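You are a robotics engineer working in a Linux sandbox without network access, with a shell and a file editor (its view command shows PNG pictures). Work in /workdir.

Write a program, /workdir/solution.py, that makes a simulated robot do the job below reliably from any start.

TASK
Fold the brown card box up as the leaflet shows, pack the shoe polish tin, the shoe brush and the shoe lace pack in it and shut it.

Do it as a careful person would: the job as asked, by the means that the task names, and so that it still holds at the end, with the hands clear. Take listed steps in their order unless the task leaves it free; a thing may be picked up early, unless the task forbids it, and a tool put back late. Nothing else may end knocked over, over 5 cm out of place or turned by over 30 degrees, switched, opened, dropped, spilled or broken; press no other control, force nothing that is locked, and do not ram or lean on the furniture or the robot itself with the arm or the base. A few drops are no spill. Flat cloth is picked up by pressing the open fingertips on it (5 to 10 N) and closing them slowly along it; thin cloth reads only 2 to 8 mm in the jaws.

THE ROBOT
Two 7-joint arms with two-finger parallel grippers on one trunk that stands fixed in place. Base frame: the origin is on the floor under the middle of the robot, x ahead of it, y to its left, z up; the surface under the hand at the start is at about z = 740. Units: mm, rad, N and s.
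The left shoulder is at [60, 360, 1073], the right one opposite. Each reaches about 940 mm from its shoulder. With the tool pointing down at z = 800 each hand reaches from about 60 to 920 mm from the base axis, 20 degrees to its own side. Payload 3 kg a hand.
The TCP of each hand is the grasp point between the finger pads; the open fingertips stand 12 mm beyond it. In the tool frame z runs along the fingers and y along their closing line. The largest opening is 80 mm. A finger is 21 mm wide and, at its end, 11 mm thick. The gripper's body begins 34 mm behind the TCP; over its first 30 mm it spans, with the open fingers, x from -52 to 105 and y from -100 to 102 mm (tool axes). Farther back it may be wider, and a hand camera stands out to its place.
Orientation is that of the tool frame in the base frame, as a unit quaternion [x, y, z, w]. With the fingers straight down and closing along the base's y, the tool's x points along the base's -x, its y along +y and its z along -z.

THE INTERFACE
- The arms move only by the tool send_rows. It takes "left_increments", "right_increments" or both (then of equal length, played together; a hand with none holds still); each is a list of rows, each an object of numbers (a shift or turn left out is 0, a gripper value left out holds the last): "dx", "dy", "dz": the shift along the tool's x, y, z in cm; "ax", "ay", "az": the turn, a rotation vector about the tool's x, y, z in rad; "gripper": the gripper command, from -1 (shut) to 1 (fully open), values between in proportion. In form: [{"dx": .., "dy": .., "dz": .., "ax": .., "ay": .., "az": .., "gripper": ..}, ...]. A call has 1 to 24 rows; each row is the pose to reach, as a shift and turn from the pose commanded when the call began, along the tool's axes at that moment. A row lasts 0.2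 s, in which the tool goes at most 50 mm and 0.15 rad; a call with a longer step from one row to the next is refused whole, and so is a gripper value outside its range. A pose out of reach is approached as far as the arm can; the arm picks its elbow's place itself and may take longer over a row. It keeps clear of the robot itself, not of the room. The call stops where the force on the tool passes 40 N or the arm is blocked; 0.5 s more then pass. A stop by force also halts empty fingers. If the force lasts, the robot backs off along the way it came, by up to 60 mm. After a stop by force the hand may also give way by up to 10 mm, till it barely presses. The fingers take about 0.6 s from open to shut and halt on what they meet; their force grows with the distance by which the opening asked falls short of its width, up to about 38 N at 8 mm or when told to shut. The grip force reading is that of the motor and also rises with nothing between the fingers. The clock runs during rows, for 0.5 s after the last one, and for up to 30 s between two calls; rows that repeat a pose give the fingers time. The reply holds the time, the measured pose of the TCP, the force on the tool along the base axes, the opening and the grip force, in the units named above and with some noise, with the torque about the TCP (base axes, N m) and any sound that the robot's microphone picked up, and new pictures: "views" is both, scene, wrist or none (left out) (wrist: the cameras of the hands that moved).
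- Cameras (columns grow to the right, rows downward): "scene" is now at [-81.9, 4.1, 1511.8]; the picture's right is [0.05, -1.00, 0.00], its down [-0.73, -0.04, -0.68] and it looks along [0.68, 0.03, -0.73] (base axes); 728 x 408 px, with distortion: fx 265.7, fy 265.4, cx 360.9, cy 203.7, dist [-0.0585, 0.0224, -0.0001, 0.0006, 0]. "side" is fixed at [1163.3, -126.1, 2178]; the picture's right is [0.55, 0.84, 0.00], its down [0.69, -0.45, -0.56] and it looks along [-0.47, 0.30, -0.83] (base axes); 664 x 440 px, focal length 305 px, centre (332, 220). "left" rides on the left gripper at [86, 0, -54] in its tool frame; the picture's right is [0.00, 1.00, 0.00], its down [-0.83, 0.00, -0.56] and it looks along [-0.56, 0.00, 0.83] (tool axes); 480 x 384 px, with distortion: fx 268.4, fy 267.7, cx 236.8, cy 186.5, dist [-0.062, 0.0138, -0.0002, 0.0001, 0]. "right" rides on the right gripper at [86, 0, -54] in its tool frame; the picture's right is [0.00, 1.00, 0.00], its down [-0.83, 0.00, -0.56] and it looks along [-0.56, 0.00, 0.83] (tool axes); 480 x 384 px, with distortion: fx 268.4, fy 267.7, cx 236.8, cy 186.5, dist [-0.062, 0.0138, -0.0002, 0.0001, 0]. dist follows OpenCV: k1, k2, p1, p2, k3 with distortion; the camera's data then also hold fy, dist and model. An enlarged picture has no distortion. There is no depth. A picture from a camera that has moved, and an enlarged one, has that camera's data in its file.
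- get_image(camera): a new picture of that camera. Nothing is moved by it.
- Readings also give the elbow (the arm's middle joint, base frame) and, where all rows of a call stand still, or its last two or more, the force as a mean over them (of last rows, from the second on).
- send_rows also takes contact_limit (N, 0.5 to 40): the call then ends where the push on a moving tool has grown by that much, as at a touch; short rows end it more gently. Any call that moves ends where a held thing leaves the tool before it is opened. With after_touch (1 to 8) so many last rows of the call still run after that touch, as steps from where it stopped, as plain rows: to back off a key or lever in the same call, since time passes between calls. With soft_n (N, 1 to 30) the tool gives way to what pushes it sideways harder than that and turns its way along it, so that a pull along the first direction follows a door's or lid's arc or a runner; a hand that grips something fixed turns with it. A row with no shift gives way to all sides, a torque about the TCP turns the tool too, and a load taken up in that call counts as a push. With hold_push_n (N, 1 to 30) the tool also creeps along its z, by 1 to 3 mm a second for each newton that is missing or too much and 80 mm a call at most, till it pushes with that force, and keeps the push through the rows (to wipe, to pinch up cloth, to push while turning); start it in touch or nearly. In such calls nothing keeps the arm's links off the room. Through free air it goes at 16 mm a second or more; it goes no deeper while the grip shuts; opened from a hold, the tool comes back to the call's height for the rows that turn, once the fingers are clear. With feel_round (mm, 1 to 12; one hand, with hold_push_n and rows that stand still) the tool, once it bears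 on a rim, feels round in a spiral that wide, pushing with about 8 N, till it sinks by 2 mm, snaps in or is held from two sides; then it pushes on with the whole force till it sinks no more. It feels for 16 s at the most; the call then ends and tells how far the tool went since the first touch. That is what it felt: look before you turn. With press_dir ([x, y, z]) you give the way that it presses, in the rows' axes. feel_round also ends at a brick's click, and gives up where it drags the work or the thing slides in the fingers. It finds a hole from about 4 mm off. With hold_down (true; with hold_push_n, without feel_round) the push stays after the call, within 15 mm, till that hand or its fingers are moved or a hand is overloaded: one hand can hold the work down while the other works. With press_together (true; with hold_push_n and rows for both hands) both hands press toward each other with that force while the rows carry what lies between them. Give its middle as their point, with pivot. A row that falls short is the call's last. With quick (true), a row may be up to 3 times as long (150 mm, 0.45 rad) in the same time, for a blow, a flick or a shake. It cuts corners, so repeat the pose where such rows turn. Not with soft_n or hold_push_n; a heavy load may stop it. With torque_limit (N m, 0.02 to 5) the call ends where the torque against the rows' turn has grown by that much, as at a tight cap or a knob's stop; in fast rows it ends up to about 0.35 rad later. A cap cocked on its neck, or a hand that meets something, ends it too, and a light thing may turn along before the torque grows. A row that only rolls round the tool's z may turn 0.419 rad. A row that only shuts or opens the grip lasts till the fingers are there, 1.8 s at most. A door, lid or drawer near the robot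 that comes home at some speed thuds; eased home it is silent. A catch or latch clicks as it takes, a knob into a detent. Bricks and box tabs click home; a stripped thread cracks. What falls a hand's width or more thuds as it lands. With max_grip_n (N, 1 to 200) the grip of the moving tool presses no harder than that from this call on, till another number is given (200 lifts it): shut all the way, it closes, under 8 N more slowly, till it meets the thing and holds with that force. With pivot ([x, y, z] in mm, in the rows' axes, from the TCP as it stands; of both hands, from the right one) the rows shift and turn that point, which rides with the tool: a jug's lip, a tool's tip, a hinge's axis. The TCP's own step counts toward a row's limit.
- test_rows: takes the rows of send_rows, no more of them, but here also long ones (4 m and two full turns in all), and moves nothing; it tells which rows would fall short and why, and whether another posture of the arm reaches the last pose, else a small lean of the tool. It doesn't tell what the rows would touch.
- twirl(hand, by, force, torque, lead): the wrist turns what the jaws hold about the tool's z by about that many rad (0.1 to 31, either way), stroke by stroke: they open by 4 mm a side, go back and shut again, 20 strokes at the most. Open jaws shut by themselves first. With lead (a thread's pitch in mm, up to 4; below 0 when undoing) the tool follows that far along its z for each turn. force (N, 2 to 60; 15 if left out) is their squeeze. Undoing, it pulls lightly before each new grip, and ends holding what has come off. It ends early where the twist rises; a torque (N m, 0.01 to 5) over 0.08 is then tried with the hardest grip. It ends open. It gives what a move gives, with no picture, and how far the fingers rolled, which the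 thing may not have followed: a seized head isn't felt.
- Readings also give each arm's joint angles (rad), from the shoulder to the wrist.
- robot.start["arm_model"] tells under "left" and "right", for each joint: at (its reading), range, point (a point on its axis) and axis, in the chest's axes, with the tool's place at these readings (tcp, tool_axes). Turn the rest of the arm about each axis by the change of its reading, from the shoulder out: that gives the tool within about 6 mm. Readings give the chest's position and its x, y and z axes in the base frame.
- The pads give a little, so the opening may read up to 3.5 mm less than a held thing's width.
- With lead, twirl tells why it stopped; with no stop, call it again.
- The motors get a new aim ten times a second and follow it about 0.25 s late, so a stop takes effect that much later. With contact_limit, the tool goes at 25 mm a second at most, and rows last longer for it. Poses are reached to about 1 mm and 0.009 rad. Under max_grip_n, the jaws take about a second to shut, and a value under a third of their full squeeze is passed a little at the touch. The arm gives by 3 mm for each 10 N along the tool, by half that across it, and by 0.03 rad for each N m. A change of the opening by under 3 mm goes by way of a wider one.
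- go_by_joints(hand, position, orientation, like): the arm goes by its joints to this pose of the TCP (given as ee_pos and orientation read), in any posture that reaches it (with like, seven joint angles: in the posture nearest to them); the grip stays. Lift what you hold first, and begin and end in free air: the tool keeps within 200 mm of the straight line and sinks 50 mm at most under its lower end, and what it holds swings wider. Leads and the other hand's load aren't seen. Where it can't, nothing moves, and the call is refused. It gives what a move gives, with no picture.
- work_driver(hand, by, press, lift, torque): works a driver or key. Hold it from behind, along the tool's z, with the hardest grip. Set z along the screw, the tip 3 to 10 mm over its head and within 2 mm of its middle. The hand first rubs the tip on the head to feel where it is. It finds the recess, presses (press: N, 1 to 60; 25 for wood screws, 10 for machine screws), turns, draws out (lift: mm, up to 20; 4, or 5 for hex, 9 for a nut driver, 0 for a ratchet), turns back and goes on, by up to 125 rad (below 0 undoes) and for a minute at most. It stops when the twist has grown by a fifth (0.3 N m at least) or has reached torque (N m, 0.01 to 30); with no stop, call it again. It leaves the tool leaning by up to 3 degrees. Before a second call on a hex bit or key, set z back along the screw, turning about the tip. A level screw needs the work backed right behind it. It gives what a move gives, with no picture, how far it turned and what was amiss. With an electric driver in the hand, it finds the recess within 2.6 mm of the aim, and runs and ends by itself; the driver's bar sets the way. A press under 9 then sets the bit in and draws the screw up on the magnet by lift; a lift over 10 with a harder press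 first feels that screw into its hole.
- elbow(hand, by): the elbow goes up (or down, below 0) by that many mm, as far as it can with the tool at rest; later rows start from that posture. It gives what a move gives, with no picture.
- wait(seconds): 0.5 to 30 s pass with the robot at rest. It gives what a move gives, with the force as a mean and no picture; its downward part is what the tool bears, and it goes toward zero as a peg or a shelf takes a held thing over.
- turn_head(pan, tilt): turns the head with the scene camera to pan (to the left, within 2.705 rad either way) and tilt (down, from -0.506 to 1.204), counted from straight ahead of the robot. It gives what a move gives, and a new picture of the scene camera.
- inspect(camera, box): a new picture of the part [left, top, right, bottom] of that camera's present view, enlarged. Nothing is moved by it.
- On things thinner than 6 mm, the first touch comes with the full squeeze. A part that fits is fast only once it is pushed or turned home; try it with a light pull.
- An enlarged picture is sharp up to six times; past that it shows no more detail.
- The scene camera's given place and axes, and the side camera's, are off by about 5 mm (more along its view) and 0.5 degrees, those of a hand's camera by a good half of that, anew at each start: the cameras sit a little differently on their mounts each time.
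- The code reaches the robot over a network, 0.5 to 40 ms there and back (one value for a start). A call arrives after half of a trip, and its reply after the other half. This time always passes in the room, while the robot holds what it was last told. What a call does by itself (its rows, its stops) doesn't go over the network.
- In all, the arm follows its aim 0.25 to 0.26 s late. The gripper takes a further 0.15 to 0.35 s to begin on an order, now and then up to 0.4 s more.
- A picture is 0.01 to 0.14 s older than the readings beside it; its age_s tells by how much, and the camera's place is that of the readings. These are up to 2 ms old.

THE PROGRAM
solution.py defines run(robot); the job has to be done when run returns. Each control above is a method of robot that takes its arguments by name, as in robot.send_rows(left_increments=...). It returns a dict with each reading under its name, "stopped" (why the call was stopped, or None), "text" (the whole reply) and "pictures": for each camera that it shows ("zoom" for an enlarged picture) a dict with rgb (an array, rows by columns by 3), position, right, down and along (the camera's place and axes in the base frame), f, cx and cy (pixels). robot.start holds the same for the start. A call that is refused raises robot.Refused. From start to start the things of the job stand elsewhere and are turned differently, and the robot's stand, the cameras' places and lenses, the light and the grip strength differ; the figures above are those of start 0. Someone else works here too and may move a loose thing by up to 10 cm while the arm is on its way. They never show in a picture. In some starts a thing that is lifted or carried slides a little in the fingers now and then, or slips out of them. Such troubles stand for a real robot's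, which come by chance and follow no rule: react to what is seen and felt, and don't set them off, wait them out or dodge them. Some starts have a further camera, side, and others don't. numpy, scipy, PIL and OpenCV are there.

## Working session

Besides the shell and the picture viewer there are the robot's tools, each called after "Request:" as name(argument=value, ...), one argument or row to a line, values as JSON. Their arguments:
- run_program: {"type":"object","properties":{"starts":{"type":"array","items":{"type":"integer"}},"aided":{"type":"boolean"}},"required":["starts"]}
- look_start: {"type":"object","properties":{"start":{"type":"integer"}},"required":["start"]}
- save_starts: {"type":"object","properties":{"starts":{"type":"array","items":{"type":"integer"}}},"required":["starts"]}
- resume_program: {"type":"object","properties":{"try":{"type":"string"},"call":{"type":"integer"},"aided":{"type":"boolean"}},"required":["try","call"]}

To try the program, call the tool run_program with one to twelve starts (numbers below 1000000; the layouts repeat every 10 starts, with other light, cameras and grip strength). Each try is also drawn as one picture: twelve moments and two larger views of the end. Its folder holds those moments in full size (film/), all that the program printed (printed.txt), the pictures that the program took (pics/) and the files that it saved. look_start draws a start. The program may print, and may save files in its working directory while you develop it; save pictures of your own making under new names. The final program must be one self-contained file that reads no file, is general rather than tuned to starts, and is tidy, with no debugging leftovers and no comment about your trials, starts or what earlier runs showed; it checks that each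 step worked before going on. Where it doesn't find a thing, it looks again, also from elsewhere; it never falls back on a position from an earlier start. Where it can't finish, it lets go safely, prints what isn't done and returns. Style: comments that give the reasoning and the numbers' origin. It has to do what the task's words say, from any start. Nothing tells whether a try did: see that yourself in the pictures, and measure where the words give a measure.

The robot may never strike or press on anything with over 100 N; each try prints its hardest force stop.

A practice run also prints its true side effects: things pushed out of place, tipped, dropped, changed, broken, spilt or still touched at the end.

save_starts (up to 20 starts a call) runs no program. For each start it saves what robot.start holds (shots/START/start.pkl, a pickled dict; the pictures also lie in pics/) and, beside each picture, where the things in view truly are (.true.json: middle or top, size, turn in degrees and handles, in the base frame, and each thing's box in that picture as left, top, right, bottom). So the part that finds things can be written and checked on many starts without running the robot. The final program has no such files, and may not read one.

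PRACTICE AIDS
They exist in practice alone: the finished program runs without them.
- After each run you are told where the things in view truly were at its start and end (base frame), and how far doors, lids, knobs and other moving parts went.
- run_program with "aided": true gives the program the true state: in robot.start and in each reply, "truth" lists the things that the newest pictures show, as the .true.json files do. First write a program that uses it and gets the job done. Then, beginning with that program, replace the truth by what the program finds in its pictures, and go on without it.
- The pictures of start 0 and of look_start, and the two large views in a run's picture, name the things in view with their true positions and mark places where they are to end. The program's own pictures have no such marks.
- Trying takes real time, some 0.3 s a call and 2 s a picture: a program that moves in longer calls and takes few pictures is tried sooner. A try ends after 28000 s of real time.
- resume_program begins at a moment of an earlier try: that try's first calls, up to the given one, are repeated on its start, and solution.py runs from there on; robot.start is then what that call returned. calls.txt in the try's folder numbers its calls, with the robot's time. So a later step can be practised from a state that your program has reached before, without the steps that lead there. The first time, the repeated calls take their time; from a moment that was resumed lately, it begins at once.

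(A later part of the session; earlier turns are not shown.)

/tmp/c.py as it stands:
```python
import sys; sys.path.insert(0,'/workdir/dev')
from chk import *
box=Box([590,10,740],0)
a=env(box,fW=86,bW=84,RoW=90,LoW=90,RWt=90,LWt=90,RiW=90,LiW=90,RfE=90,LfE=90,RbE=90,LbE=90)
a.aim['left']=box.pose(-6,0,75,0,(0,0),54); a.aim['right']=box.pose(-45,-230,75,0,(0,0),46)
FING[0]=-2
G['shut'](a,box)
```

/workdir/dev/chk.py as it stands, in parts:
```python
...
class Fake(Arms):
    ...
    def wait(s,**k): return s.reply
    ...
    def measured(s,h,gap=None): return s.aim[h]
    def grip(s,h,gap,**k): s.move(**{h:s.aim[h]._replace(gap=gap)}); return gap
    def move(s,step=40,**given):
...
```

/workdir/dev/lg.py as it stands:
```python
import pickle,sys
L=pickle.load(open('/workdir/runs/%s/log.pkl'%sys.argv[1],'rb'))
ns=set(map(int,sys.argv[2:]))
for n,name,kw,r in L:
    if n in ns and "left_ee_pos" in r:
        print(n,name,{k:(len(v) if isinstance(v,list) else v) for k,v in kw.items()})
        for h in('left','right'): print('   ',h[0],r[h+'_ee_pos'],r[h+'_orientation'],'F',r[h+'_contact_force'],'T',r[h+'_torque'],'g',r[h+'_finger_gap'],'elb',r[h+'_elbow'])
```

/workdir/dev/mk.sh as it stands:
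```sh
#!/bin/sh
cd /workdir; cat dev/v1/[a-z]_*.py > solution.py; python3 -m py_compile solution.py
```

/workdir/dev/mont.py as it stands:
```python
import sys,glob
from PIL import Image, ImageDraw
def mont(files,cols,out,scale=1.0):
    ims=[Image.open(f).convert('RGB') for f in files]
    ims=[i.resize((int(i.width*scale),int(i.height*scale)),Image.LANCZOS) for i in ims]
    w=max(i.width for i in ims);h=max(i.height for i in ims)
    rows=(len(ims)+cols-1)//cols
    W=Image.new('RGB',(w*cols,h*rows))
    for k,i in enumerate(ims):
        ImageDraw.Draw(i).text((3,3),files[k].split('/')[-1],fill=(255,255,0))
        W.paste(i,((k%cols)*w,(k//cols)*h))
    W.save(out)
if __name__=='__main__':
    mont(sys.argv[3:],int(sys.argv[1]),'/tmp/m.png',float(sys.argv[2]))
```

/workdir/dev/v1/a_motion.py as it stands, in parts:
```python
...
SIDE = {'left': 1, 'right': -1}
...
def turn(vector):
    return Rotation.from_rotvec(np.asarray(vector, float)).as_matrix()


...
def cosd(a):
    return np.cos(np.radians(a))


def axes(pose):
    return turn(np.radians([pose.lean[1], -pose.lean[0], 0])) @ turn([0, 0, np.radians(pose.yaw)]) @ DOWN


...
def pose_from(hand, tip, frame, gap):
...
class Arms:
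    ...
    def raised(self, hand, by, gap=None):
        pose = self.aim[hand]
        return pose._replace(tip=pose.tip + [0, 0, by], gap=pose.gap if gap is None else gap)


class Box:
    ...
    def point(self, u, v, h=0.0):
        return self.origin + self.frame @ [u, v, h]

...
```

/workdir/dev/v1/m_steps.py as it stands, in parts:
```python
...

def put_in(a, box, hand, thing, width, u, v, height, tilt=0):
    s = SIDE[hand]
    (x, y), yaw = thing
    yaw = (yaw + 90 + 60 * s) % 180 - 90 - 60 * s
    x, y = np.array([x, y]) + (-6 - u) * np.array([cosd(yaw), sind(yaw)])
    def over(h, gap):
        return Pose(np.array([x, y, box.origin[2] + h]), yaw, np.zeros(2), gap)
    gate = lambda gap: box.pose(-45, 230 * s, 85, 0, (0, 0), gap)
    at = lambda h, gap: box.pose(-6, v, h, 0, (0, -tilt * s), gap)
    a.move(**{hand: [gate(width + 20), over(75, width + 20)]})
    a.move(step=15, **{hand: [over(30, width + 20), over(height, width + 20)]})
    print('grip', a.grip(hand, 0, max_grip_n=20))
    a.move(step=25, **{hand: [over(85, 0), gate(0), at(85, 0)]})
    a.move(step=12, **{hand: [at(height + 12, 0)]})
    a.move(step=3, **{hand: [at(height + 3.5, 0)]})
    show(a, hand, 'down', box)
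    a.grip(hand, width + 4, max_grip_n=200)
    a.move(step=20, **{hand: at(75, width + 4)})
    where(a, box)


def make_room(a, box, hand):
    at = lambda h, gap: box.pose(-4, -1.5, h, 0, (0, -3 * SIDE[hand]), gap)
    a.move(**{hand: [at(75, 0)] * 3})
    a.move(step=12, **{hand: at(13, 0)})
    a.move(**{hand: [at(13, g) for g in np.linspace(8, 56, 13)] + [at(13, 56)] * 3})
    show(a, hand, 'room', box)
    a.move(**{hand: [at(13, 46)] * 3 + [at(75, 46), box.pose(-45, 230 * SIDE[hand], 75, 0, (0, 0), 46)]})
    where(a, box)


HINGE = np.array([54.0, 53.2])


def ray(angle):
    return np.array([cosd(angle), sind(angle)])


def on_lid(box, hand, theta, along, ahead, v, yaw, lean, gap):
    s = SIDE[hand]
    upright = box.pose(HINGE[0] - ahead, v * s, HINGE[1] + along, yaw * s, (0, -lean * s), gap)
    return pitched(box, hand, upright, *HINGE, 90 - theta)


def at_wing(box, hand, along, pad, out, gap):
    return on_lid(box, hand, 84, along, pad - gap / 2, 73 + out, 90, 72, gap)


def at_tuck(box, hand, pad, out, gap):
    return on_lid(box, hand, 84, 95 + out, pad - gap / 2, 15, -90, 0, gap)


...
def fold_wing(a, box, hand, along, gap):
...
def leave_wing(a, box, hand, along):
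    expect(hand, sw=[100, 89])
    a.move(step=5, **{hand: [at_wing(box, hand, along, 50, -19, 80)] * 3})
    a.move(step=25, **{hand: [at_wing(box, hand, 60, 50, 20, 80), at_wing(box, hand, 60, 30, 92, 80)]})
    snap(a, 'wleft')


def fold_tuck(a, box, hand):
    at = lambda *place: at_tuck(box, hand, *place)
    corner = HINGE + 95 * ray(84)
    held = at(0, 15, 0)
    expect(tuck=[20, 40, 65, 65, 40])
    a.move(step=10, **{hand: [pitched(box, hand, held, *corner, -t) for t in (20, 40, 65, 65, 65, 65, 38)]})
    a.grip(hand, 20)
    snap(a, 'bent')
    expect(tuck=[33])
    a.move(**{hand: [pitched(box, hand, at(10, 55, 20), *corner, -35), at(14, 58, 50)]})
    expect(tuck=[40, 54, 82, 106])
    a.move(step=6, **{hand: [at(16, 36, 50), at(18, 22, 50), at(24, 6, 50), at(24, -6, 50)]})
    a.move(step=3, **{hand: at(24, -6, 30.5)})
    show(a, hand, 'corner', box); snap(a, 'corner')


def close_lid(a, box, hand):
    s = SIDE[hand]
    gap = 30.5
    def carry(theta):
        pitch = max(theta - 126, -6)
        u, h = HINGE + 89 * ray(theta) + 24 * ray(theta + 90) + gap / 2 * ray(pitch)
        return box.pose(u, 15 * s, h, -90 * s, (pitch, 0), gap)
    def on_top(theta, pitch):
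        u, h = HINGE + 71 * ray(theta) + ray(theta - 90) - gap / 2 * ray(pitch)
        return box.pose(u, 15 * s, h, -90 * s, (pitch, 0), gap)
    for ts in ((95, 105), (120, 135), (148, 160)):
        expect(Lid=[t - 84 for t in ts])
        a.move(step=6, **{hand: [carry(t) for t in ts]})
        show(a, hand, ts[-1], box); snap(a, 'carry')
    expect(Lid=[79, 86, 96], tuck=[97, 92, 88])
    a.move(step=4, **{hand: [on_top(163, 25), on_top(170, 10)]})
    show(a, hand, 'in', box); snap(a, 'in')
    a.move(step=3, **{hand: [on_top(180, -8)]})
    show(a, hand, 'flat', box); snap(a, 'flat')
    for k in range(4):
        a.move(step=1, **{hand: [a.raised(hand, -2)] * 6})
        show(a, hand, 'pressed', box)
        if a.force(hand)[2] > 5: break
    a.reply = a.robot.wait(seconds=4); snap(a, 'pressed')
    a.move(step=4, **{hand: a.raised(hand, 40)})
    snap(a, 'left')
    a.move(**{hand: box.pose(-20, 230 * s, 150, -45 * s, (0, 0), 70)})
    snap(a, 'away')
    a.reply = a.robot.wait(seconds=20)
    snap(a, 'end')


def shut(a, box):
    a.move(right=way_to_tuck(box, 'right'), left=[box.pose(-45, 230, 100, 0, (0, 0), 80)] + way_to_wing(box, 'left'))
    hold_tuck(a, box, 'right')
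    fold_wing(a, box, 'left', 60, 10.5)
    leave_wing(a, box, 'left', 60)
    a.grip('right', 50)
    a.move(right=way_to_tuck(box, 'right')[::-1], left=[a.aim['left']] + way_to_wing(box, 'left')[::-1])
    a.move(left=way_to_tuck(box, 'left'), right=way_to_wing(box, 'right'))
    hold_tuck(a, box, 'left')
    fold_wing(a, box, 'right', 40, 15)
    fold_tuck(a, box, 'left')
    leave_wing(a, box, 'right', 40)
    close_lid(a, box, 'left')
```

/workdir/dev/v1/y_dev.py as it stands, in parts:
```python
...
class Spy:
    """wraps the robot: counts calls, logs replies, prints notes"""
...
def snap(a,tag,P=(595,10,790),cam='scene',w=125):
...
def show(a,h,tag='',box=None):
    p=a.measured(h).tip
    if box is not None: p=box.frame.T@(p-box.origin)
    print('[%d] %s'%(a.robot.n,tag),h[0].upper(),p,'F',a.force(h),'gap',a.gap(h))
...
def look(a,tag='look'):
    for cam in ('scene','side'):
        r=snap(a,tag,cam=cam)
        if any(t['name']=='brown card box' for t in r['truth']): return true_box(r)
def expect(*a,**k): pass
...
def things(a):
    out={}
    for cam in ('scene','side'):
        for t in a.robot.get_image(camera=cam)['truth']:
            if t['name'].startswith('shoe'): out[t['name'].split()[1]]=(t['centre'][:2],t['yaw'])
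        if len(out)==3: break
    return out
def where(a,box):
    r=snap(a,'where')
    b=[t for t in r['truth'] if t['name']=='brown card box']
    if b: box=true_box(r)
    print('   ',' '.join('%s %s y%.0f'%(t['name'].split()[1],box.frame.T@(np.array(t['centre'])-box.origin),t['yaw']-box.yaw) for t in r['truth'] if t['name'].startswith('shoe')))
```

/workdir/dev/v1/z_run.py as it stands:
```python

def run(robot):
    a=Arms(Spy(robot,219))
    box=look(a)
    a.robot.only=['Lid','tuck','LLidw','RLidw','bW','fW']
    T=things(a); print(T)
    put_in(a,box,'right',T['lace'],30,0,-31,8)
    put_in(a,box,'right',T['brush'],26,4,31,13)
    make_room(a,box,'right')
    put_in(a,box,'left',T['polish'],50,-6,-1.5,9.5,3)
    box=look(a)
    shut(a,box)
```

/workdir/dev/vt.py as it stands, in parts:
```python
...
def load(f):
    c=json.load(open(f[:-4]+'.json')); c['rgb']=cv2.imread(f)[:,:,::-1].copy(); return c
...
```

View /tmp/m.png

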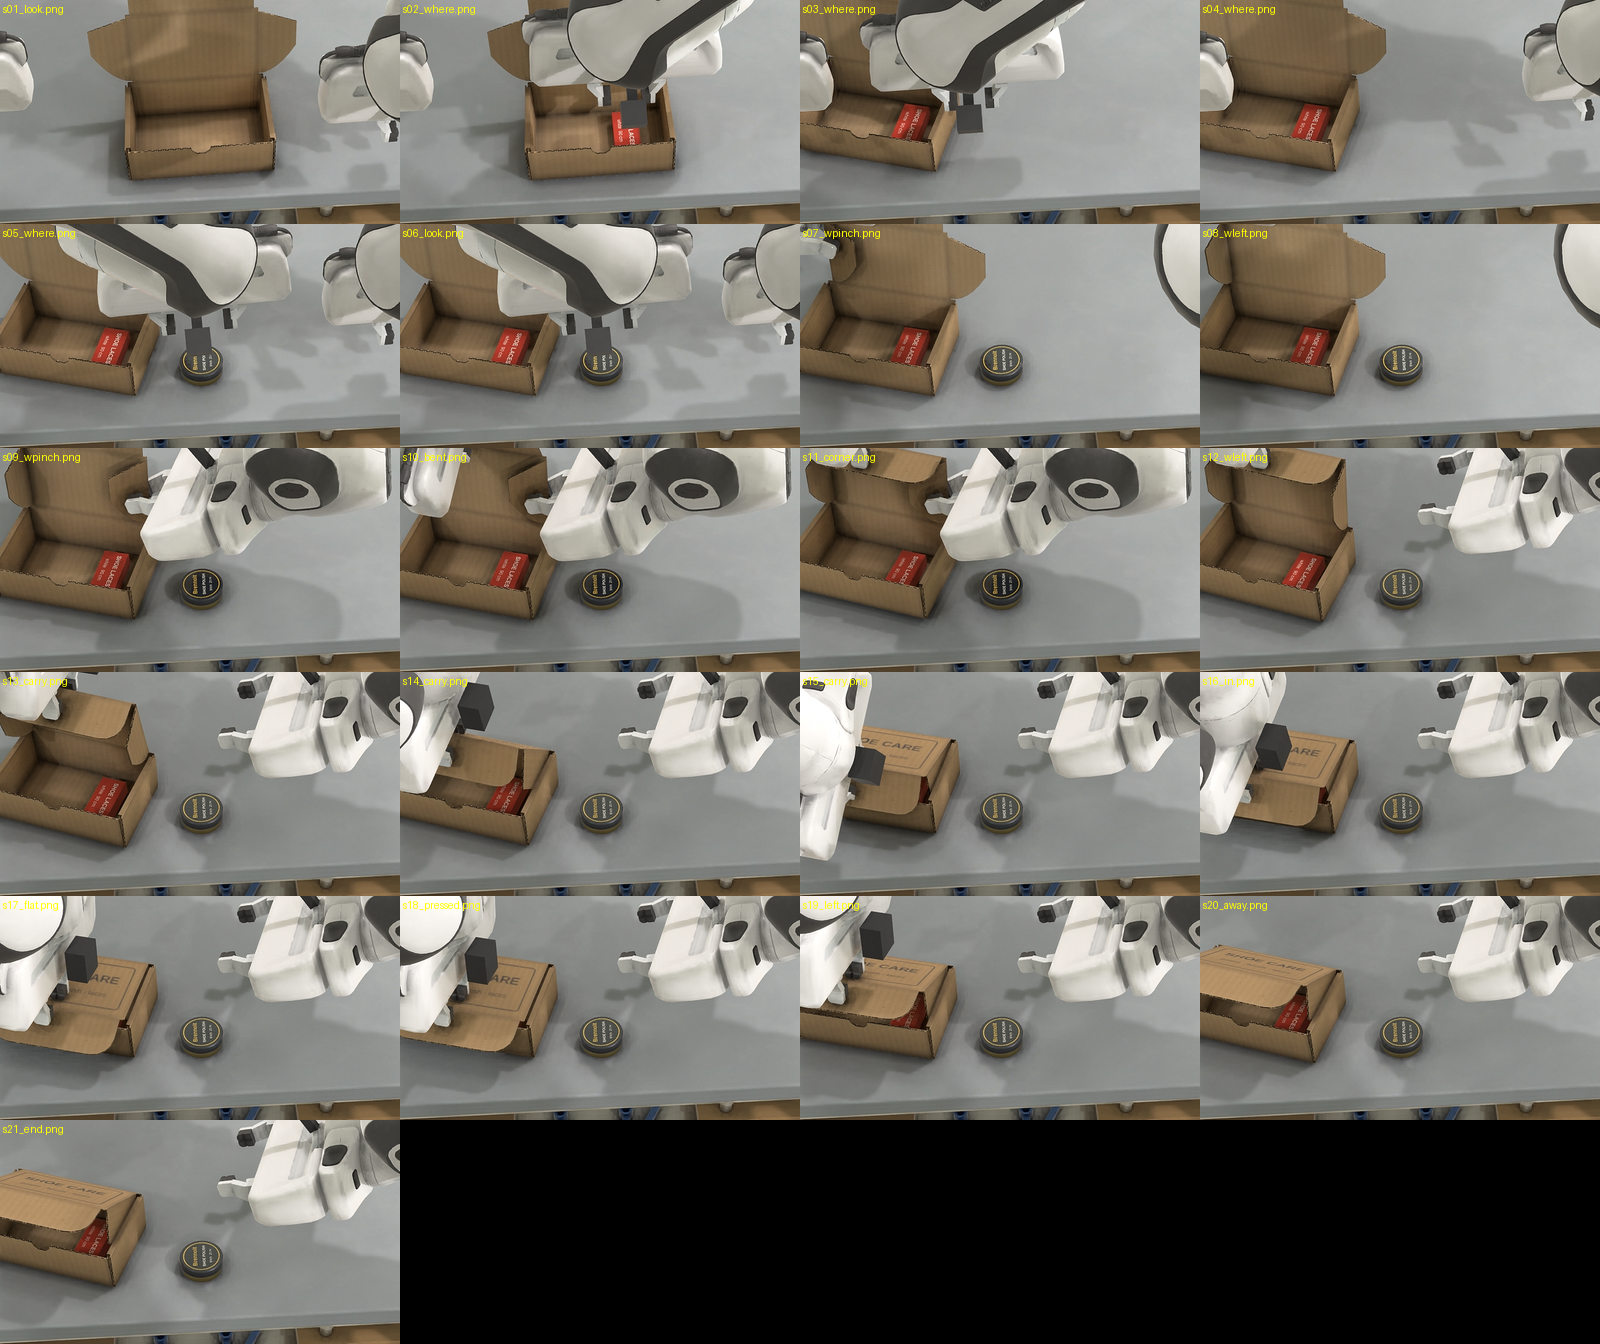

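```bash
cd /workdir; python3 dev/lg.py 041_start9 233 234 235 236 237 | cut -c1-200; python3 - <<'E'
import pickle
L=pickle.load(open('/workdir/runs/041_start9/log.pkl','rb'))
for n,name,kw,r in L:
    if n==236: print(r['text']); print([ (round(x['dx'],1),round(x['dy'],1),round(x['dz'],1),round(x['az'],2)) for x in kw['right_increments']])
E
```

```text
233 send_rows {'right_increments': 18}
    l [540.3, 268.1, 842.1] [-0.016, 1.0, 0.001, 0.001] F [-0.2, -0.5, 0.2] T [-0.01, 0.02, -0.01] g 40.4 elb [219.5, 342.5, 1357.7]
    r [614.9, -343.5, 827.7] [0.721, -0.693, -0.001, 0.001] F [0.5, 0.1, -0.2] T [-0.04, 0.0, -0.04] g 45.8 elb [268.0, -425.2, 1315.3]
234 send_rows {'right_increments': 5}
    l [540.3, 268.0, 842.1] [-0.016, 1.0, 0.001, 0.001] F [0.3, 0.4, 0.6] T [0.0, 0.0, -0.02] g 40.4 elb [219.5, 342.5, 1357.7]
    r [615.9, -343.4, 765.5] [0.719, -0.695, 0.001, 0.0] F [-0.2, -0.1, -0.3] T [-0.04, -0.05, -0.01] g 45.8 elb [299.4, -435.4, 1281.4]
235 send_rows {'right_increments': 1, 'max_grip_n': 20}
    l [540.3, 268.0, 842.1] [-0.016, 1.0, 0.001, 0.001] F [-0.1, 0.5, 0.2] T [-0.04, 0.01, 0.02] g 40.4 elb [219.5, 342.5, 1357.7]
    r [615.8, -343.4, 765.3] [0.719, -0.695, 0.001, 0.0] F [1.3, -0.2, -0.9] T [0.01, 0.0, 0.0] g 25.2 elb [299.4, -435.4, 1281.4]
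236 send_rows {'right_increments': 24}
    l [540.1, 269.0, 841.9] [-0.016, 1.0, 0.001, 0.0] F [-0.2, 0.9, 0.2] T [-0.11, -0.04, 0.02] g 40.4 elb [219.5, 342.5, 1357.7]
    r [596.7, -307.9, 837.5] [-0.541, 0.841, 0.0, 0.005] F [-0.4, 0.5, 0.7] T [-0.09, 0.0, 0.02] g 1.3 elb [252.1, -401.8, 1332.0]
237 send_rows {'right_increments': 24}
    l [540.5, 267.9, 842.1] [-0.016, 1.0, 0.001, 0.001] F [-0.2, -0.4, 0.1] T [0.0, -0.02, 0.02] g 40.4 elb [219.5, 342.5, 1357.7]
    r [589.8, -35.1, 789.7] [-0.125, 0.992, 0.0, 0.001] F [-0.4, -0.9, 4.6] T [0.11, 0.0, -0.02] g 0.0 elb [299.4, -265.6, 1269.5]
time_s: 365.8
left_ee_pos: [540.1, 269.0, 841.9]
left_orientation: [-0.016, 1.0, 0.001, 0.0]
left_contact_force: [-0.2, 0.9, 0.2]
left_torque: [-0.11, -0.04, 0.02]
left_finger_gap: 40.4
left_finger_force: 0.1
left_joint angles: [0.051, 0.255, 0.127, 2.436, -0.08, 0.454, 0.281]
left_elbow: [219.5, 342.5, 1357.7]
right_ee_pos: [596.7, -307.9, 837.5]
right_orientation: [-0.541, 0.841, 0.0, 0.005]
right_contact_force: [-0.4, 0.5, 0.7]
right_torque: [-0.09, 0.0, 0.02]
right_finger_gap: 1.3
right_finger_force: 0.1
right_joint angles: [-0.391, 0.414, 0.461, 2.253, -0.347, 0.532, -0.806]
right_elbow: [252.1, -401.8, 1332.0]
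right joints allow a turn about the tool's z of: [3.84, -3.316]
chest position: [-0.2, 0.5, 1073.0]
chest axes: [[1.0, 0.0001, 0.0002], [-0.0001, 1.0, -0.0005], [-0.0002, 0.0005, 1.0]]
head pan, tilt: [-0.065, 0.782]
stopped in row 8 (right hand): the held thing left the tool; the commanded pose is now the measured one
[(0.0, 0.0, -2.4, 0.0), (0.0, 0.0, -4.8, 0.0), (0.0, 0.0, -7.2, 0.0), (-1.0, 0.5, -7.2, 0.13), (-2.0, 0.9, -7.2, 0.26), (-3.0, 1.4, -7.2, 0.39), (-4.0, 1.9, -7.2, 0.52), (-4.9, 2.3, -7.2, 0.65), (-5.9, 2.8, -7.2, 0.78), (-6.9, 3.3, -7.2, 0.92), (-7.9, 3.7, -7.2, 1.05), (-8.9, 4.2, -7.2, 1.18), (-9.9, 4.7, -7.2, 1.31), (-10.9, 5.1, -7.2, 1.44), (-11.9, 5.6, -7.2, 1.57), (-14.2, 5.2, -7.2, 1.57), (-16.6, 4.9, -7.2, 1.57), (-19.0, 4.5, -7.2, 1.57), (-21.3, 4.2, -7.2, 1.57), (-23.7, 3.8, -7.2, 1.57), (-26.1, 3.5, -7.2, 1.57), (-28.5, 3.1, -7.2, 1.57), (-30.8, 2.8, -7.2, 1.57), (-33.2, 2.4, -7.2, 1.57)]
```

View /workdir/runs/041_start9/film.png

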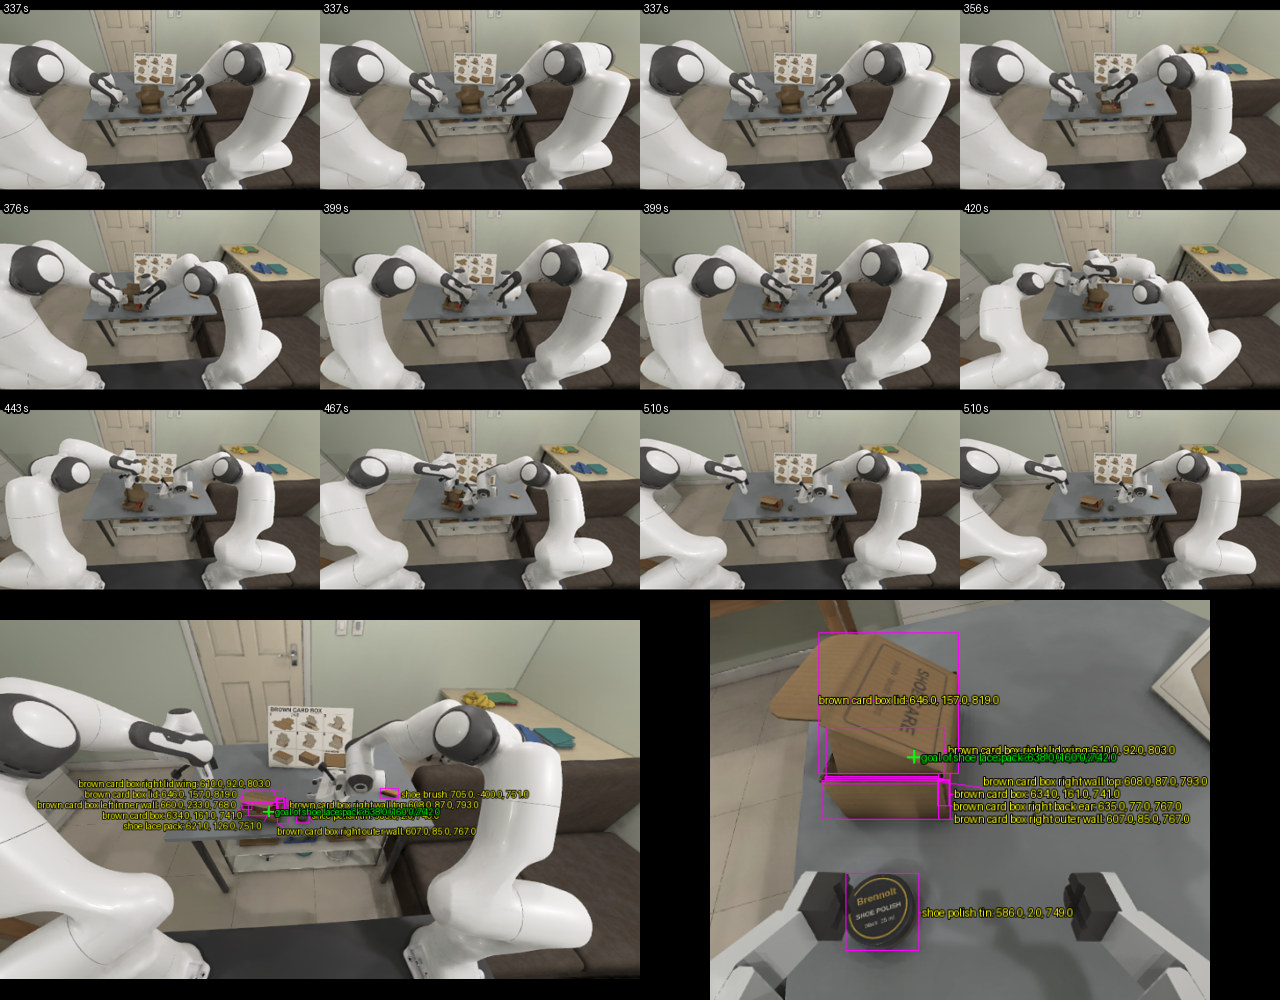

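```bash
cd /workdir; python3 - <<'E'
s=open('dev/v1/m_steps.py').read()
s=s.replace("""    a.move(step=25, **{hand: [over(85, 0), gate(0), at(85, 0)]})
""","""    if not a.move(step=25, **{hand: [over(30, 0), gate(0, 30), gate(0), at(85, 0)]}):
        a.move(**{hand: a.raised(hand, 60, 50)})
        return False
""")
s=s.replace("gate = lambda gap: box.pose(-45, 230 * s, 85, 0, (0, 0), gap)","gate = lambda gap, h=85: box.pose(-8, 205 * s, h, 0, (0, 0), gap)")
s=s.replace("""    a.move(step=20, **{hand: at(75, width + 4)})
    where(a, box)
""","""    a.move(step=20, **{hand: at(75, width + 4)})
    where(a, box)
    return True
""")
s=s.replace("return on_lid(box, hand, 84, along, pad - gap / 2, 73 + out, 90, 72, gap)","return on_lid(box, hand, 84, along, pad - gap / 2, 73 + out, 90, 80, gap)")
s=s.replace("return on_lid(box, hand, 84, 95 + out, pad - gap / 2, 15, -90, 0, gap)","return on_lid(box, hand, 84, 95 + out, pad - gap / 2, ACROSS, -90, 0, gap)")
s=s.replace("HINGE = np.array([54.0, 53.2])","HINGE = np.array([54.0, 53.2])\nACROSS = -10")
s=s.replace("return box.pose(u, 15 * s, h, -90 * s, (pitch, 0), gap)","return box.pose(u, ACROSS * s, h, -90 * s, (pitch, 0), gap)")
s=s.replace("""def close_lid(a, box, hand):
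""","""def back_stop(a, box, hand):
    s = SIDE[hand]
    def at(u, v, h=38):
        pose = box.pose(0, 0, 0, 90 * s, (0, -78 * s), 0)
        spin = turn([0, 0, np.radians(-36 * s)])
        return pose_from(hand, box.point(u, v * s, h), spin @ axes(pose), 0)
    a.move(**{hand: [at(110, 150, 70), at(85, 60)]})
    a.move(step=12, **{hand: [at(74, 18), at(62, 18)]})
    show(a, hand, 'stop', box)


def close_lid(a, box, hand):
""")
s=s.replace("""    leave_wing(a, box, 'right', 40)
""","""    leave_wing(a, box, 'right', 40)
    back_stop(a, box, 'right')
""")
s=s.replace("""    a.move(**{hand: box.pose(-20, 230 * s, 150, -45 * s, (0, 0), 70)})
""","""    a.move(**{hand: [a.raised(hand, 60), box.pose(-20, 230 * s, 170, -45 * s, (0, 0), 70)]})
""")
s=s.replace("fold_wing(a, box, 'left', 60, 10.5)","fold_wing(a, box, 'left', 60, 8.5)").replace("fold_wing(a, box, 'right', 40, 15)","fold_wing(a, box, 'right', 40, 13)")
open('dev/v1/m_steps.py','w').write(s)
open('dev/v1/z_run.py','w').write('''
def run(robot):
    a=Arms(Spy(robot,232))
    box=look(a)
    a.robot.only=['Lid','tuck','LLidw','RLidw','bW','fW']
    for k in range(3):
        T=things(a); print(T)
        if put_in(a,box,'right',T['brush'],26,4,31,9,3): break
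    make_room(a,box,'right')
    put_in(a,box,'left',T['polish'],50,-6,-1.5,9,3)
    box=look(a)
    shut(a,box)
''')
E
python3 /tmp/c.py; cat dev/kin.py | head -60
```

```text
tuck pinch 0
fold_wing:6 L.tip+/Lw -3@2.0
  -- wpinch
  -- wleft
tuck pinch 0
  -- wpinch
fold_tuck:17 L.root/tuck -2@6.8; L.tip+/tuck -6@6.5; L.tip-/tuck -2@7.0
  -- bent
  -- corner
  -- wleft
back_stop:24 R.block/table -1@2.0
back_stop:25 R.block/table -1@0.1; R.body/Lid -4@2.0; R.body/RWt -0@2.0; R.body/RbE -2@2.0; R.body/RoW -2@2.0; R.body/Rw -4@2.0; R.body/bW -3@2.0
close_lid:26 H.hand/hand-10 4@2.0body/cam
  -- carry
close_lid:27 H.hand/hand-10 -10@1.0body/cam
  -- carry
close_lid:28 H.hand/hand-10 2@0.2body/cam
  -- carry
  -- in
close_lid:30 H.hand/hand-10 -11@1.0body/cam; L.tip+/Lid -5@1.0
  -- flat
  -- pressed
close_lid:32 H.hand/hand-10 -10@0.4body/cam; L.tip+/Lid -4@0.1
  -- left
close_lid:33 H.hand/hand-10 -7@0.1body/cam
  -- away
  -- end
import numpy as np, pickle
from scipy.spatial.transform import Rotation as Rot
S=pickle.load(open('/workdir/shots/0/start.pkl','rb'))
CH=np.array([0,0,1073.])
def fk(h,q):
    m=S['arm_model'][h]; R=np.eye(3); t=np.zeros(3); pts=[];axs=[]
    for i in range(7):
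        p=np.array(m['point'][i]); a=np.array(m['axis'][i]); a/=np.linalg.norm(a)
        pts.append(R@p+t+CH); axs.append(R@a)
        Ri=Rot.from_rotvec(a*(q[i]-m['at'][i])).as_matrix()
        t=t+R@(p-Ri@p); R=R@Ri
    return R@np.array(m['tcp'])+t+CH, R@np.array(m['tool_axes']).T, np.array(pts), np.array(axs)
def ik(h,p,Rt,q0,n=60,pull=0.0):
    m=S['arm_model'][h]; rg=np.array(m['range']); q=np.array(q0,float)
    for _ in range(n):
        P,R,pts,axs=fk(h,q)
        e=np.r_[(p-P)/300,Rot.from_matrix(Rt@R.T).as_rotvec()]
        J=np.vstack([np.cross(axs,P-pts).T/300,axs.T])
        Ji=J.T@np.linalg.inv(J@J.T+1e-3*np.eye(6))
        dq=Ji@e+pull*(np.eye(7)-Ji@J)@(rg.mean(1)-q)
        q=np.clip(q+dq*min(1,0.3/max(1e-9,abs(dq).max())),rg[:,0],rg[:,1])
        if np.linalg.norm(e)<1e-4: break
    return q,np.linalg.norm(e[:3])*300,np.linalg.norm(e[3:])
```

```bash
cd /workdir; python3 - <<'E'
s=open('dev/v1/m_steps.py').read()
s=s.replace("ACROSS = -10","ACROSS = 0").replace("73 + out, 90, 80, gap)","73 + out, 90, 76, gap)")
s=s.replace("""    back_stop(a, box, 'right')
""","")
i=s.index('def back_stop'); j=s.index("    show(a, hand, 'flat', box)")
s=s[:i]+'''def close_lid(a, box, hand):
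    s = SIDE[hand]
    gap = 41
    def carry(theta, slant):
        pitch = theta - 90 - slant
        u, h = HINGE + 86 * ray(theta) + min(34, gap * cosd(slant) - 1) * ray(theta + 90) + gap / 2 * ray(pitch)
        return box.pose(u, ACROSS * s, h, -90 * s, (pitch, 0), gap)
    def on_top(theta, pitch):
        u, h = HINGE + 59 * ray(theta) + ray(theta - 90) - gap / 2 * ray(pitch)
        return box.pose(u, ACROSS * s, h, -90 * s, (pitch, 0), gap)
    for ts in (((95, 12), (105, 24)), ((115, 31), (135, 35)), ((146, 38), (157, 42))):
        expect(Lid=[t - 84 for t, _ in ts])
        a.move(step=6, **{hand: [carry(*t) for t in ts]})
        show(a, hand, ts[-1], box); snap(a, 'carry')
    expect(Lid=[79, 86], tuck=[92, 88])
    a.move(step=4, **{hand: [on_top(163, 17), on_top(170, 8)]})
    show(a, hand, 'in', box); snap(a, 'in')
    expect(Lid=[96], tuck=[88])
    a.move(step=3, **{hand: [on_top(180, -10)]})
'''+s[j:]
s=s.replace("[at(16, 36, 50), at(18, 22, 50), at(24, 6, 50), at(24, -6, 50)]","[at(16, 36, 60), at(20, 22, 60), at(30, 8, 60), at(34, -9, 60)]").replace("at(24, -6, 30.5)","at(34, -9, 41)").replace("at(14, 58, 50)]","at(14, 58, 60)]")
open('dev/v1/m_steps.py','w').write(s)
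E
python3 /tmp/c.py; sh dev/mk.sh
```

```text
tuck pinch 0
fold_wing:6 L.tip+/Lw -3@2.0
  -- wpinch
  -- wleft
tuck pinch 0
  -- wpinch
fold_tuck:17 L.root/tuck -2@6.8; L.tip+/tuck -6@6.5; L.tip-/tuck -2@7.0
  -- bent
  -- corner
  -- wleft
  -- carry
  -- carry
  -- carry
  -- in
  -- flat
close_lid:29 L.tip+/Lid -3@1.0
  -- pressed
  -- left
  -- away
  -- end
```

Request:
resume_program(
  try="041_start9",
  call=232,
  aided=true,
)

```text
start 9: the program ran to its end; ended at 515 s after 84 calls; force stops 0; side effects: none; picture: runs/042_start9/film.png
truly, at the start (base frame, mm): brown card box middle [613.0, -2.0, 741.0], turned -90.0 degrees; shoe polish tin middle [624.0, 334.0, 749.0], turned -86.0 degrees; brown card box inside top [617.0, -2.0, 742.0], turned -90.0 degrees; shoe brush middle [615.0, -334.0, 751.0], turned -88.0 degrees; shoe lace pack middle [728.0, -262.0, 749.0], turned -78.0 degrees; brown card box right front ear middle [541.0, -101.0, 741.0], turned to -0.0 degrees (shut 90.0, open 0.0); brown card box right inner wall middle [614.0, -165.0, 741.0], turned to -0.0 degrees (shut 90.0, open 0.0); brown card box right wall top middle [614.0, -137.0, 741.0], turned to -0.0 degrees (shut 90.0, open 0.0); brown card box left inner wall middle [613.0, 161.0, 741.0], turned to -0.0 degrees (shut 90.0, open 0.0); brown card box right outer wall middle [613.0, -109.0, 741.0], turned to -0.0 degrees (shut 90.0, open 0.0); brown card box left wall top middle [613.0, 134.0, 741.0], turned to -0.0 degrees (shut 90.0, open 0.0); brown card box left outer wall middle [613.0, 105.0, 741.0], turned to -0.0 degrees (shut 90.0, open 0.0); brown card box left front ear middle [540.0, 97.0, 741.0], turned to -0.0 degrees (shut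 90.0, open 0.0); brown card box left back ear middle [686.0, 98.0, 741.0], turned to 0.0 degrees (shut 90.0, open 0.0); brown card box front wall middle [539.0, -2.0, 741.0], turned to 0.0 degrees (shut 90.0, open 0.0); brown card box right back ear middle [686.0, -101.0, 741.0], turned to 0.0 degrees (shut 90.0, open 0.0)
truly, at the end (base frame, mm): brown card box middle [590.0, 3.0, 741.0], turned -88.0 degrees; shoe polish tin middle [582.0, 0.0, 751.0], turned 2.0 degrees; shoe brush middle [596.0, 49.0, 753.0], turned -176.0 degrees; shoe lace pack middle [593.0, -56.0, 751.0], turned -178.0 degrees; brown card box right wall top middle [593.0, -76.0, 793.0], turned to 88.4 degrees (shut 90.0, open 0.0); brown card box right lid wing middle [590.0, -70.0, 786.0], turned to 88.4 degrees (shut 90.0, open 0.0); brown card box right outer wall middle [593.0, -78.0, 767.0], turned to 89.4 degrees (shut 90.0, open 0.0); brown card box right inner wall middle [593.0, -73.0, 768.0], turned to 90.8 degrees (shut 90.0, open 0.0); brown card box right front ear middle [563.0, -77.0, 767.0], turned to 89.4 degrees (shut 90.0, open 0.0); brown card box left wall top middle [588.0, 82.0, 793.0], turned to 89.2 degrees (shut 90.0, open 0.0); brown card box lid middle [593.0, 3.0, 804.0], turned to 77.3 degrees (shut 90.0, open 0.0); brown card box back wall middle [639.0, 5.0, 767.0], turned to 89.2 degrees (shut 90.0, open 0.0); brown card box left lid wing middle [585.0, 76.0, 786.0], turned to 88.5 degrees (shut 90.0, open 0.0); brown card box left outer wall middle [588.0, 84.0, 767.0], turned to 89.5 degrees (shut 90.0, open 0.0); brown card box left front ear middle [558.0, 81.0, 767.0], turned to 89.4 degrees (shut 90.0, open 0.0); brown card box left inner wall middle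 [588.0, 79.0, 768.0], turned to 90.0 degrees (shut 90.0, open 0.0)
truly, parts that move: brown card box right front ear turns from 90 (shut) to 0 (open) degrees: -0 at the start, -0 to 89.4 on the way, 89.4 at the end; brown card box right inner wall turns from 90 (shut) to 0 (open) degrees: -0 at the start, -0 to 90.8 on the way, 90.8 at the end; brown card box right wall top turns from 90 (shut) to 0 (open) degrees: -0 at the start, -0 to 89.1 on the way, 88.4 at the end; brown card box left inner wall turns from 90 (shut) to 0 (open) degrees: -0 at the start, -0 to 90 on the way, 90 at the end; brown card box right outer wall turns from 90 (shut) to 0 (open) degrees: -0 at the start, -0 to 89.5 on the way, 89.4 at the end; brown card box left wall top turns from 90 (shut) to 0 (open) degrees: -0 at the start, -0 to 90.6 on the way, 89.2 at the end; brown card box left outer wall turns from 90 (shut) to 0 (open) degrees: -0 at the start, -0 to 89.5 on the way, 89.5 at the end; brown card box left front ear turns from 90 (shut) to 0 (open) degrees: -0 at the start, -0 to 89.4 on the way, 89.4 at the end
 -274.0], -121.0), 'lace': ([592.0, -27.0], -177.0)}
grip 25.4
[247] down R [-6.1 28.9 14.7] F [-0.1 -0.2  3.4] gap 25.4
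[250] where box[592, 5, 741] y2 t0 LLidw=-1 Lid=0 bW=84 fW=86 tuck=-0
    polish [ 43.5 327.7   9. ] y-88 brush [ 6.  28.8 13. ] y-180 lace [ -1.1 -31.   11. ] y-180
[253] room R [-4.5 -3.6 13.2] F [-0.1  0.1  0. ] gap 55.9
[255] where box[592, 4, 741] y2 t0 LLidw=-1 RLidw=2
    polish [ 42.9 328.8   9. ] y-88 brush [ 5.6 49.8 13. ] y-181 lace [  0.1 -59.   11. ] y-180
grip 48.3
[262] down L [-5.7 -3.  13. ] F [ 0.4  0.  -0.3] gap 48.3
[265] where box[592, 2, 741] y2 t0 Lid=0 bW=84 fW=86
    polish [-8.1 -2.7 11. ] y0 brush [ 6.  59.8 13. ] y177 lace [  0.1 -59.   11. ] y-180
[266] look box[592, 2, 741] y2 t0 Lid=0 bW=84 fW=86
tuck pinch 1.5
[273] wing L [ 57.4  51.9 112.8] F [-0.8  0.  -0.1] gap 8.8
[274] wpinch box[591, 2, 741] y2 t0 LLidw=167 Lid=0 RLidw=2 bW=84 fW=86 tuck=0
[277] wleft box[589, 2, 741] y2 t0 LLidw=89 Lid=-0 RLidw=2 bW=84 tuck=1
tuck pinch 1.6
[286] wing R [ 52.9 -56.4  94.1] F [-0.2 -0.3 -0.2] gap 13.4
[287] wpinch box[592, 2, 741] y2 t0 LLidw=89 Lid=0 RLidw=148 bW=84 fW=86 tuck=0
[290] bent box[592, 3, 741] y2 t0 LLidw=89 Lid=1 RLidw=148 bW=84 fW=86 tuck=29
[293] corner L [ 49.6  -1.5 139.7] F [-0.4  0.3  1.1] gap 40.7
[294] corner box[593, 5, 741] y1 t0 LLidw=89 Lid=0 RLidw=146 bW=84 fW=86 tuck=105
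[297] wleft box[592, 6, 741] y0 t0 LLidw=89 Lid=1 RLidw=86 bW=84 tuck=105
[298] (105, 24) L [ 19.1  -2.5 124.8] F [0.4 0.7 2.1] gap 41.0
[299] carry box[591, 5, 741] y0 t0 LLidw=89 Lid=14 RLidw=86 bW=86 fW=86 tuck=108
[300] (135, 35) L [-9.4 -1.4 94.2] F [-0.7 -1.2  1.6] gap 41.0
[301] carry box[591, 5, 741] y1 t0 LLidw=89 Lid=38 RLidw=86 bW=92 fW=86 tuck=118
[302] (157, 42) L [-18.5  -2.1  68.2] F [0.7 0.4 2.4] gap 41.3
[303] carry box[591, 4, 741] y1 t0 LLidw=89 Lid=62 RLidw=88 bW=92 fW=86 tuck=120
[304] in L [-23.4  -1.9  66.2] F [-0.2  1.6  9. ] gap 41.9
[305] in box[590, 4, 741] y1 t0 LLidw=89 Lid=70 RLidw=88 bW=92 fW=86 tuck=112
[306] flat L [-22.4  -3.1  71.7] F [-6.5  5.5 26.2] gap 43.5
[307] flat box[591, 3, 741] y2 t0 LLidw=87 Lid=72 RLidw=88 bW=90 fW=86 tuck=101
[308] pressed L [-21.6  -3.3  71.4] F [-5.3  5.8 30.1] gap 43.5
[310] pressed box[592, 3, 741] y2 t0 LLidw=88 Lid=79 RLidw=88 bW=89 fW=86 tuck=96
[312] left box[590, 3, 741] y2 t0 LLidw=88 Lid=77 RLidw=88 bW=89 fW=86 tuck=96
[314] away box[590, 3, 741] y2 t0 LLidw=88 Lid=77 RLidw=88 bW=89
[316] end box[590, 3, 741] y2 t0 LLidw=88 Lid=77 RLidw=88 bW=89
```

```bash
cd /workdir; head -8 runs/042_start9/printed.txt | cut -c1-250; python3 dev/mont.py 4 0.55 runs/042_start9/s0[4-9]*.png runs/042_start9/s[12]*.png
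```

```text
[234] look box[592, 4, 741] y2 t0 LWt=91 LiW=89 RLidw=2 RWt=89 RfE=89 RiW=90 RoW=89 bW=84 fW=86
{'polish': ([624.0, 334.0], -86.0), 'brush': ([615.0, -334.0], -88.0), 'lace': ([592.0, -27.0], -177.0)}
grip 25.2
   NOTE 239 stopped in row 12 (right hand): the held thing left the tool; the commanded pose is now the measured one []
{'polish': ([624.0, 334.0], -86.0), 'brush': ([604.0, -274.0], -121.0), 'lace': ([592.0, -27.0], -177.0)}
grip 25.4
[247] down R [-6.1 28.9 14.7] F [-0.1 -0.2  3.4] gap 25.4
[250] where box[592, 5, 741] y2 t0 LLidw=-1 Lid=0 bW=84 fW=86 tuck=-0
```

View /tmp/m.png

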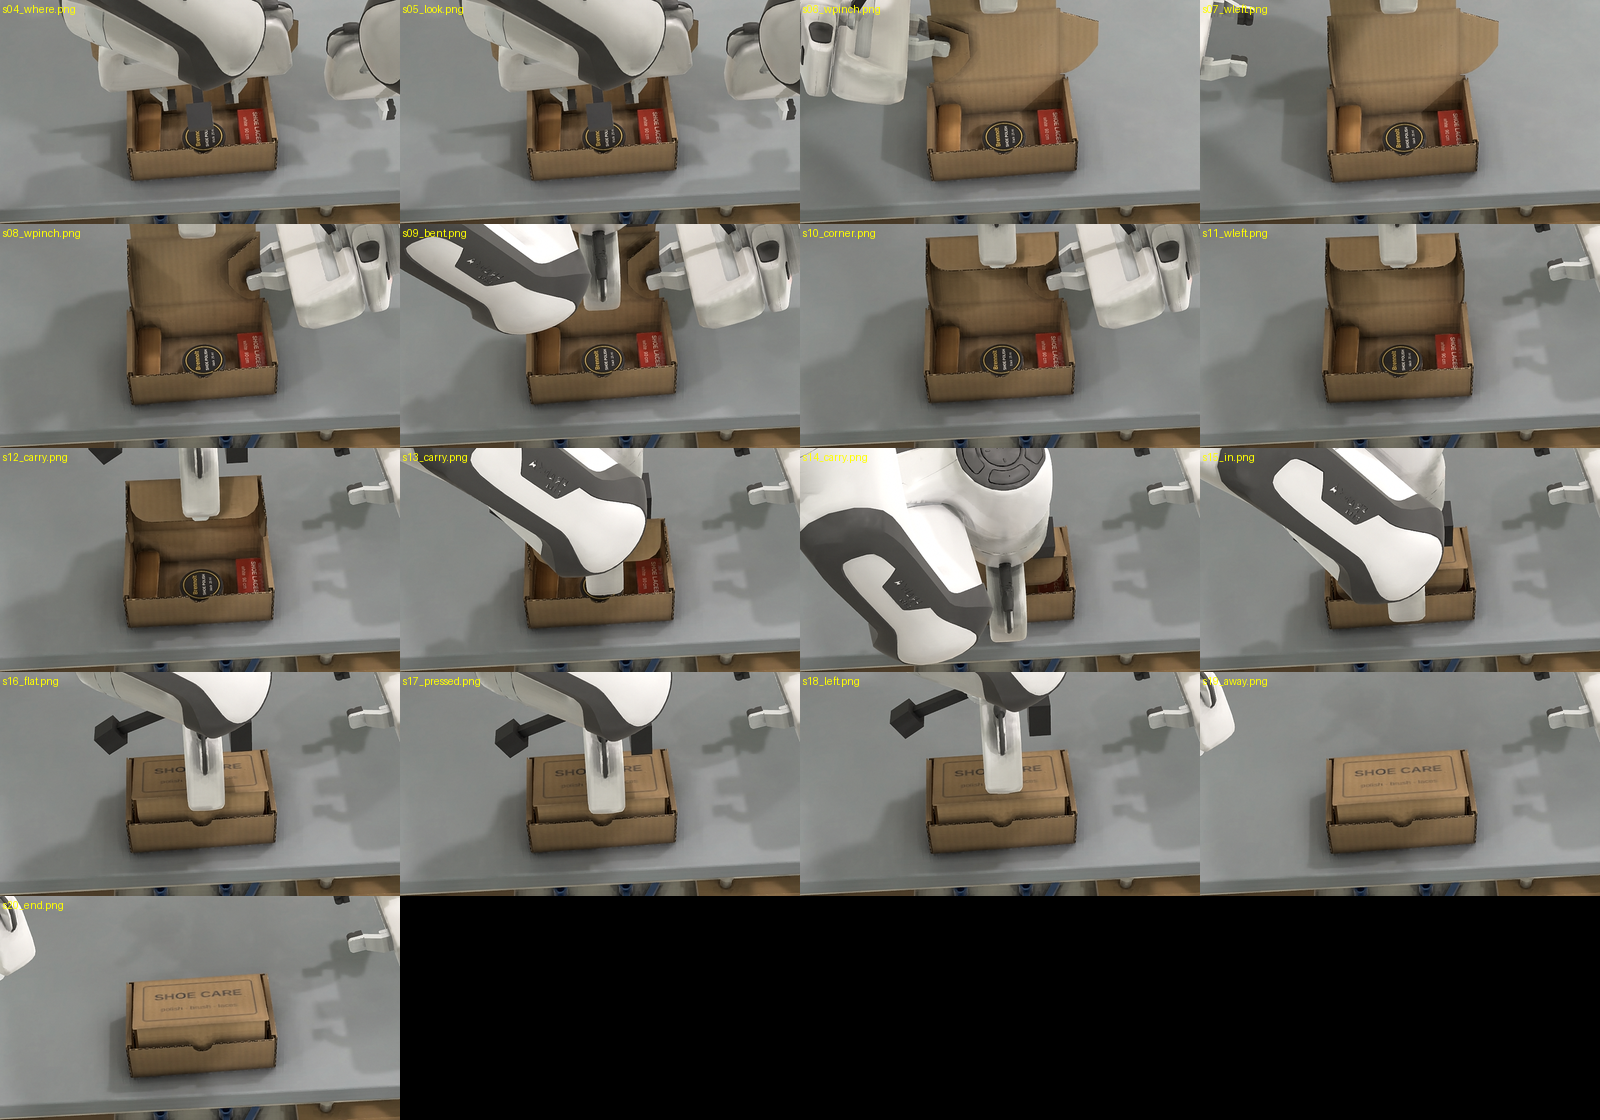

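```bash
cd /workdir; python3 - <<'E'
s=open('dev/v1/m_steps.py').read()
s=s.replace("def put_in(a, box, hand, thing, width, u, v, height, tilt=0):","def put_in(a, box, hand, thing, width, u, v, height, tilt=0, drop=1.5):")
s=s.replace("(-6 - u) * np.array","(-3 - u) * np.array").replace("at = lambda h, gap: box.pose(-6, v, h, 0, (0, -tilt * s), gap)","at = lambda h, gap: box.pose(-3, v, h, 0, (0, -tilt * s), gap)")
s=s.replace("[at(height + 12, 0)]","[at(height + drop + 10, 0)]").replace("[at(height + 3.5, 0)]","[at(height + 2 + drop, 0)]")
s=s.replace("a.grip(hand, width + 4, max_grip_n=200)","a.grip(hand, width + 8, max_grip_n=200)").replace("at(75, width + 4)","at(75, width + 8)")
s=s.replace("box.pose(-4, -1.5, h, 0, (0, -3 * SIDE[hand]), gap)","box.pose(-4, 2, h, 0, (0, -3 * SIDE[hand]), gap)")
s=s.replace("np.linspace(8, 56, 13)] + [at(13, 56)] * 3","np.linspace(6, 36, 6)] + [at(13, 36)] * 3").replace("[at(13, 46)] * 3 + [at(75, 46), box.pose(-45, 230 * SIDE[hand], 75, 0, (0, 0), 46)]","[at(13, 20)] * 3 + [at(75, 20), box.pose(-45, 230 * SIDE[hand], 75, 0, (0, 0), 20)]")
s=s.replace("HINGE + 86 * ray(theta)","HINGE + 89.5 * ray(theta)").replace("((115, 31), (135, 35)), ((146, 38), (157, 42))","((115, 31), (135, 34)), ((146, 36), (157, 39))").replace("HINGE + 59 * ray","HINGE + 63 * ray").replace("at(34, -9, 60)","at(34, -6, 60)").replace("at(34, -9, 41)","at(34, -6, 41)")
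open('dev/v1/m_steps.py','w').write(s)
open('dev/v1/z_run.py','w').write('''
def run(robot):
    a=Arms(Spy(robot,250))
    a.reply=a.robot.wait(seconds=1.5)
    a.aim={h:a.measured(h,a.gap(h)) for h in SIDE}
    box=look(a)
    a.robot.only=['Lid','tuck','LLidw','RLidw','bW','fW']
    make_room(a,box,'right')
    put_in(a,box,'left',((624,334),-86),50,-3,2,10,0,14)
    box=look(a)
    shut(a,box)
''')
E
python3 /tmp/c.py | grep -v -- '--'; sh dev/mk.sh
```

```text
tuck pinch 0
fold_wing:6 L.tip+/Lw -3@2.0
tuck pinch 0
fold_tuck:17 L.root/tuck -2@6.8; L.tip+/tuck -6@6.5; L.tip-/tuck -2@7.0
close_lid:29 L.tip+/Lid -3@1.0
```

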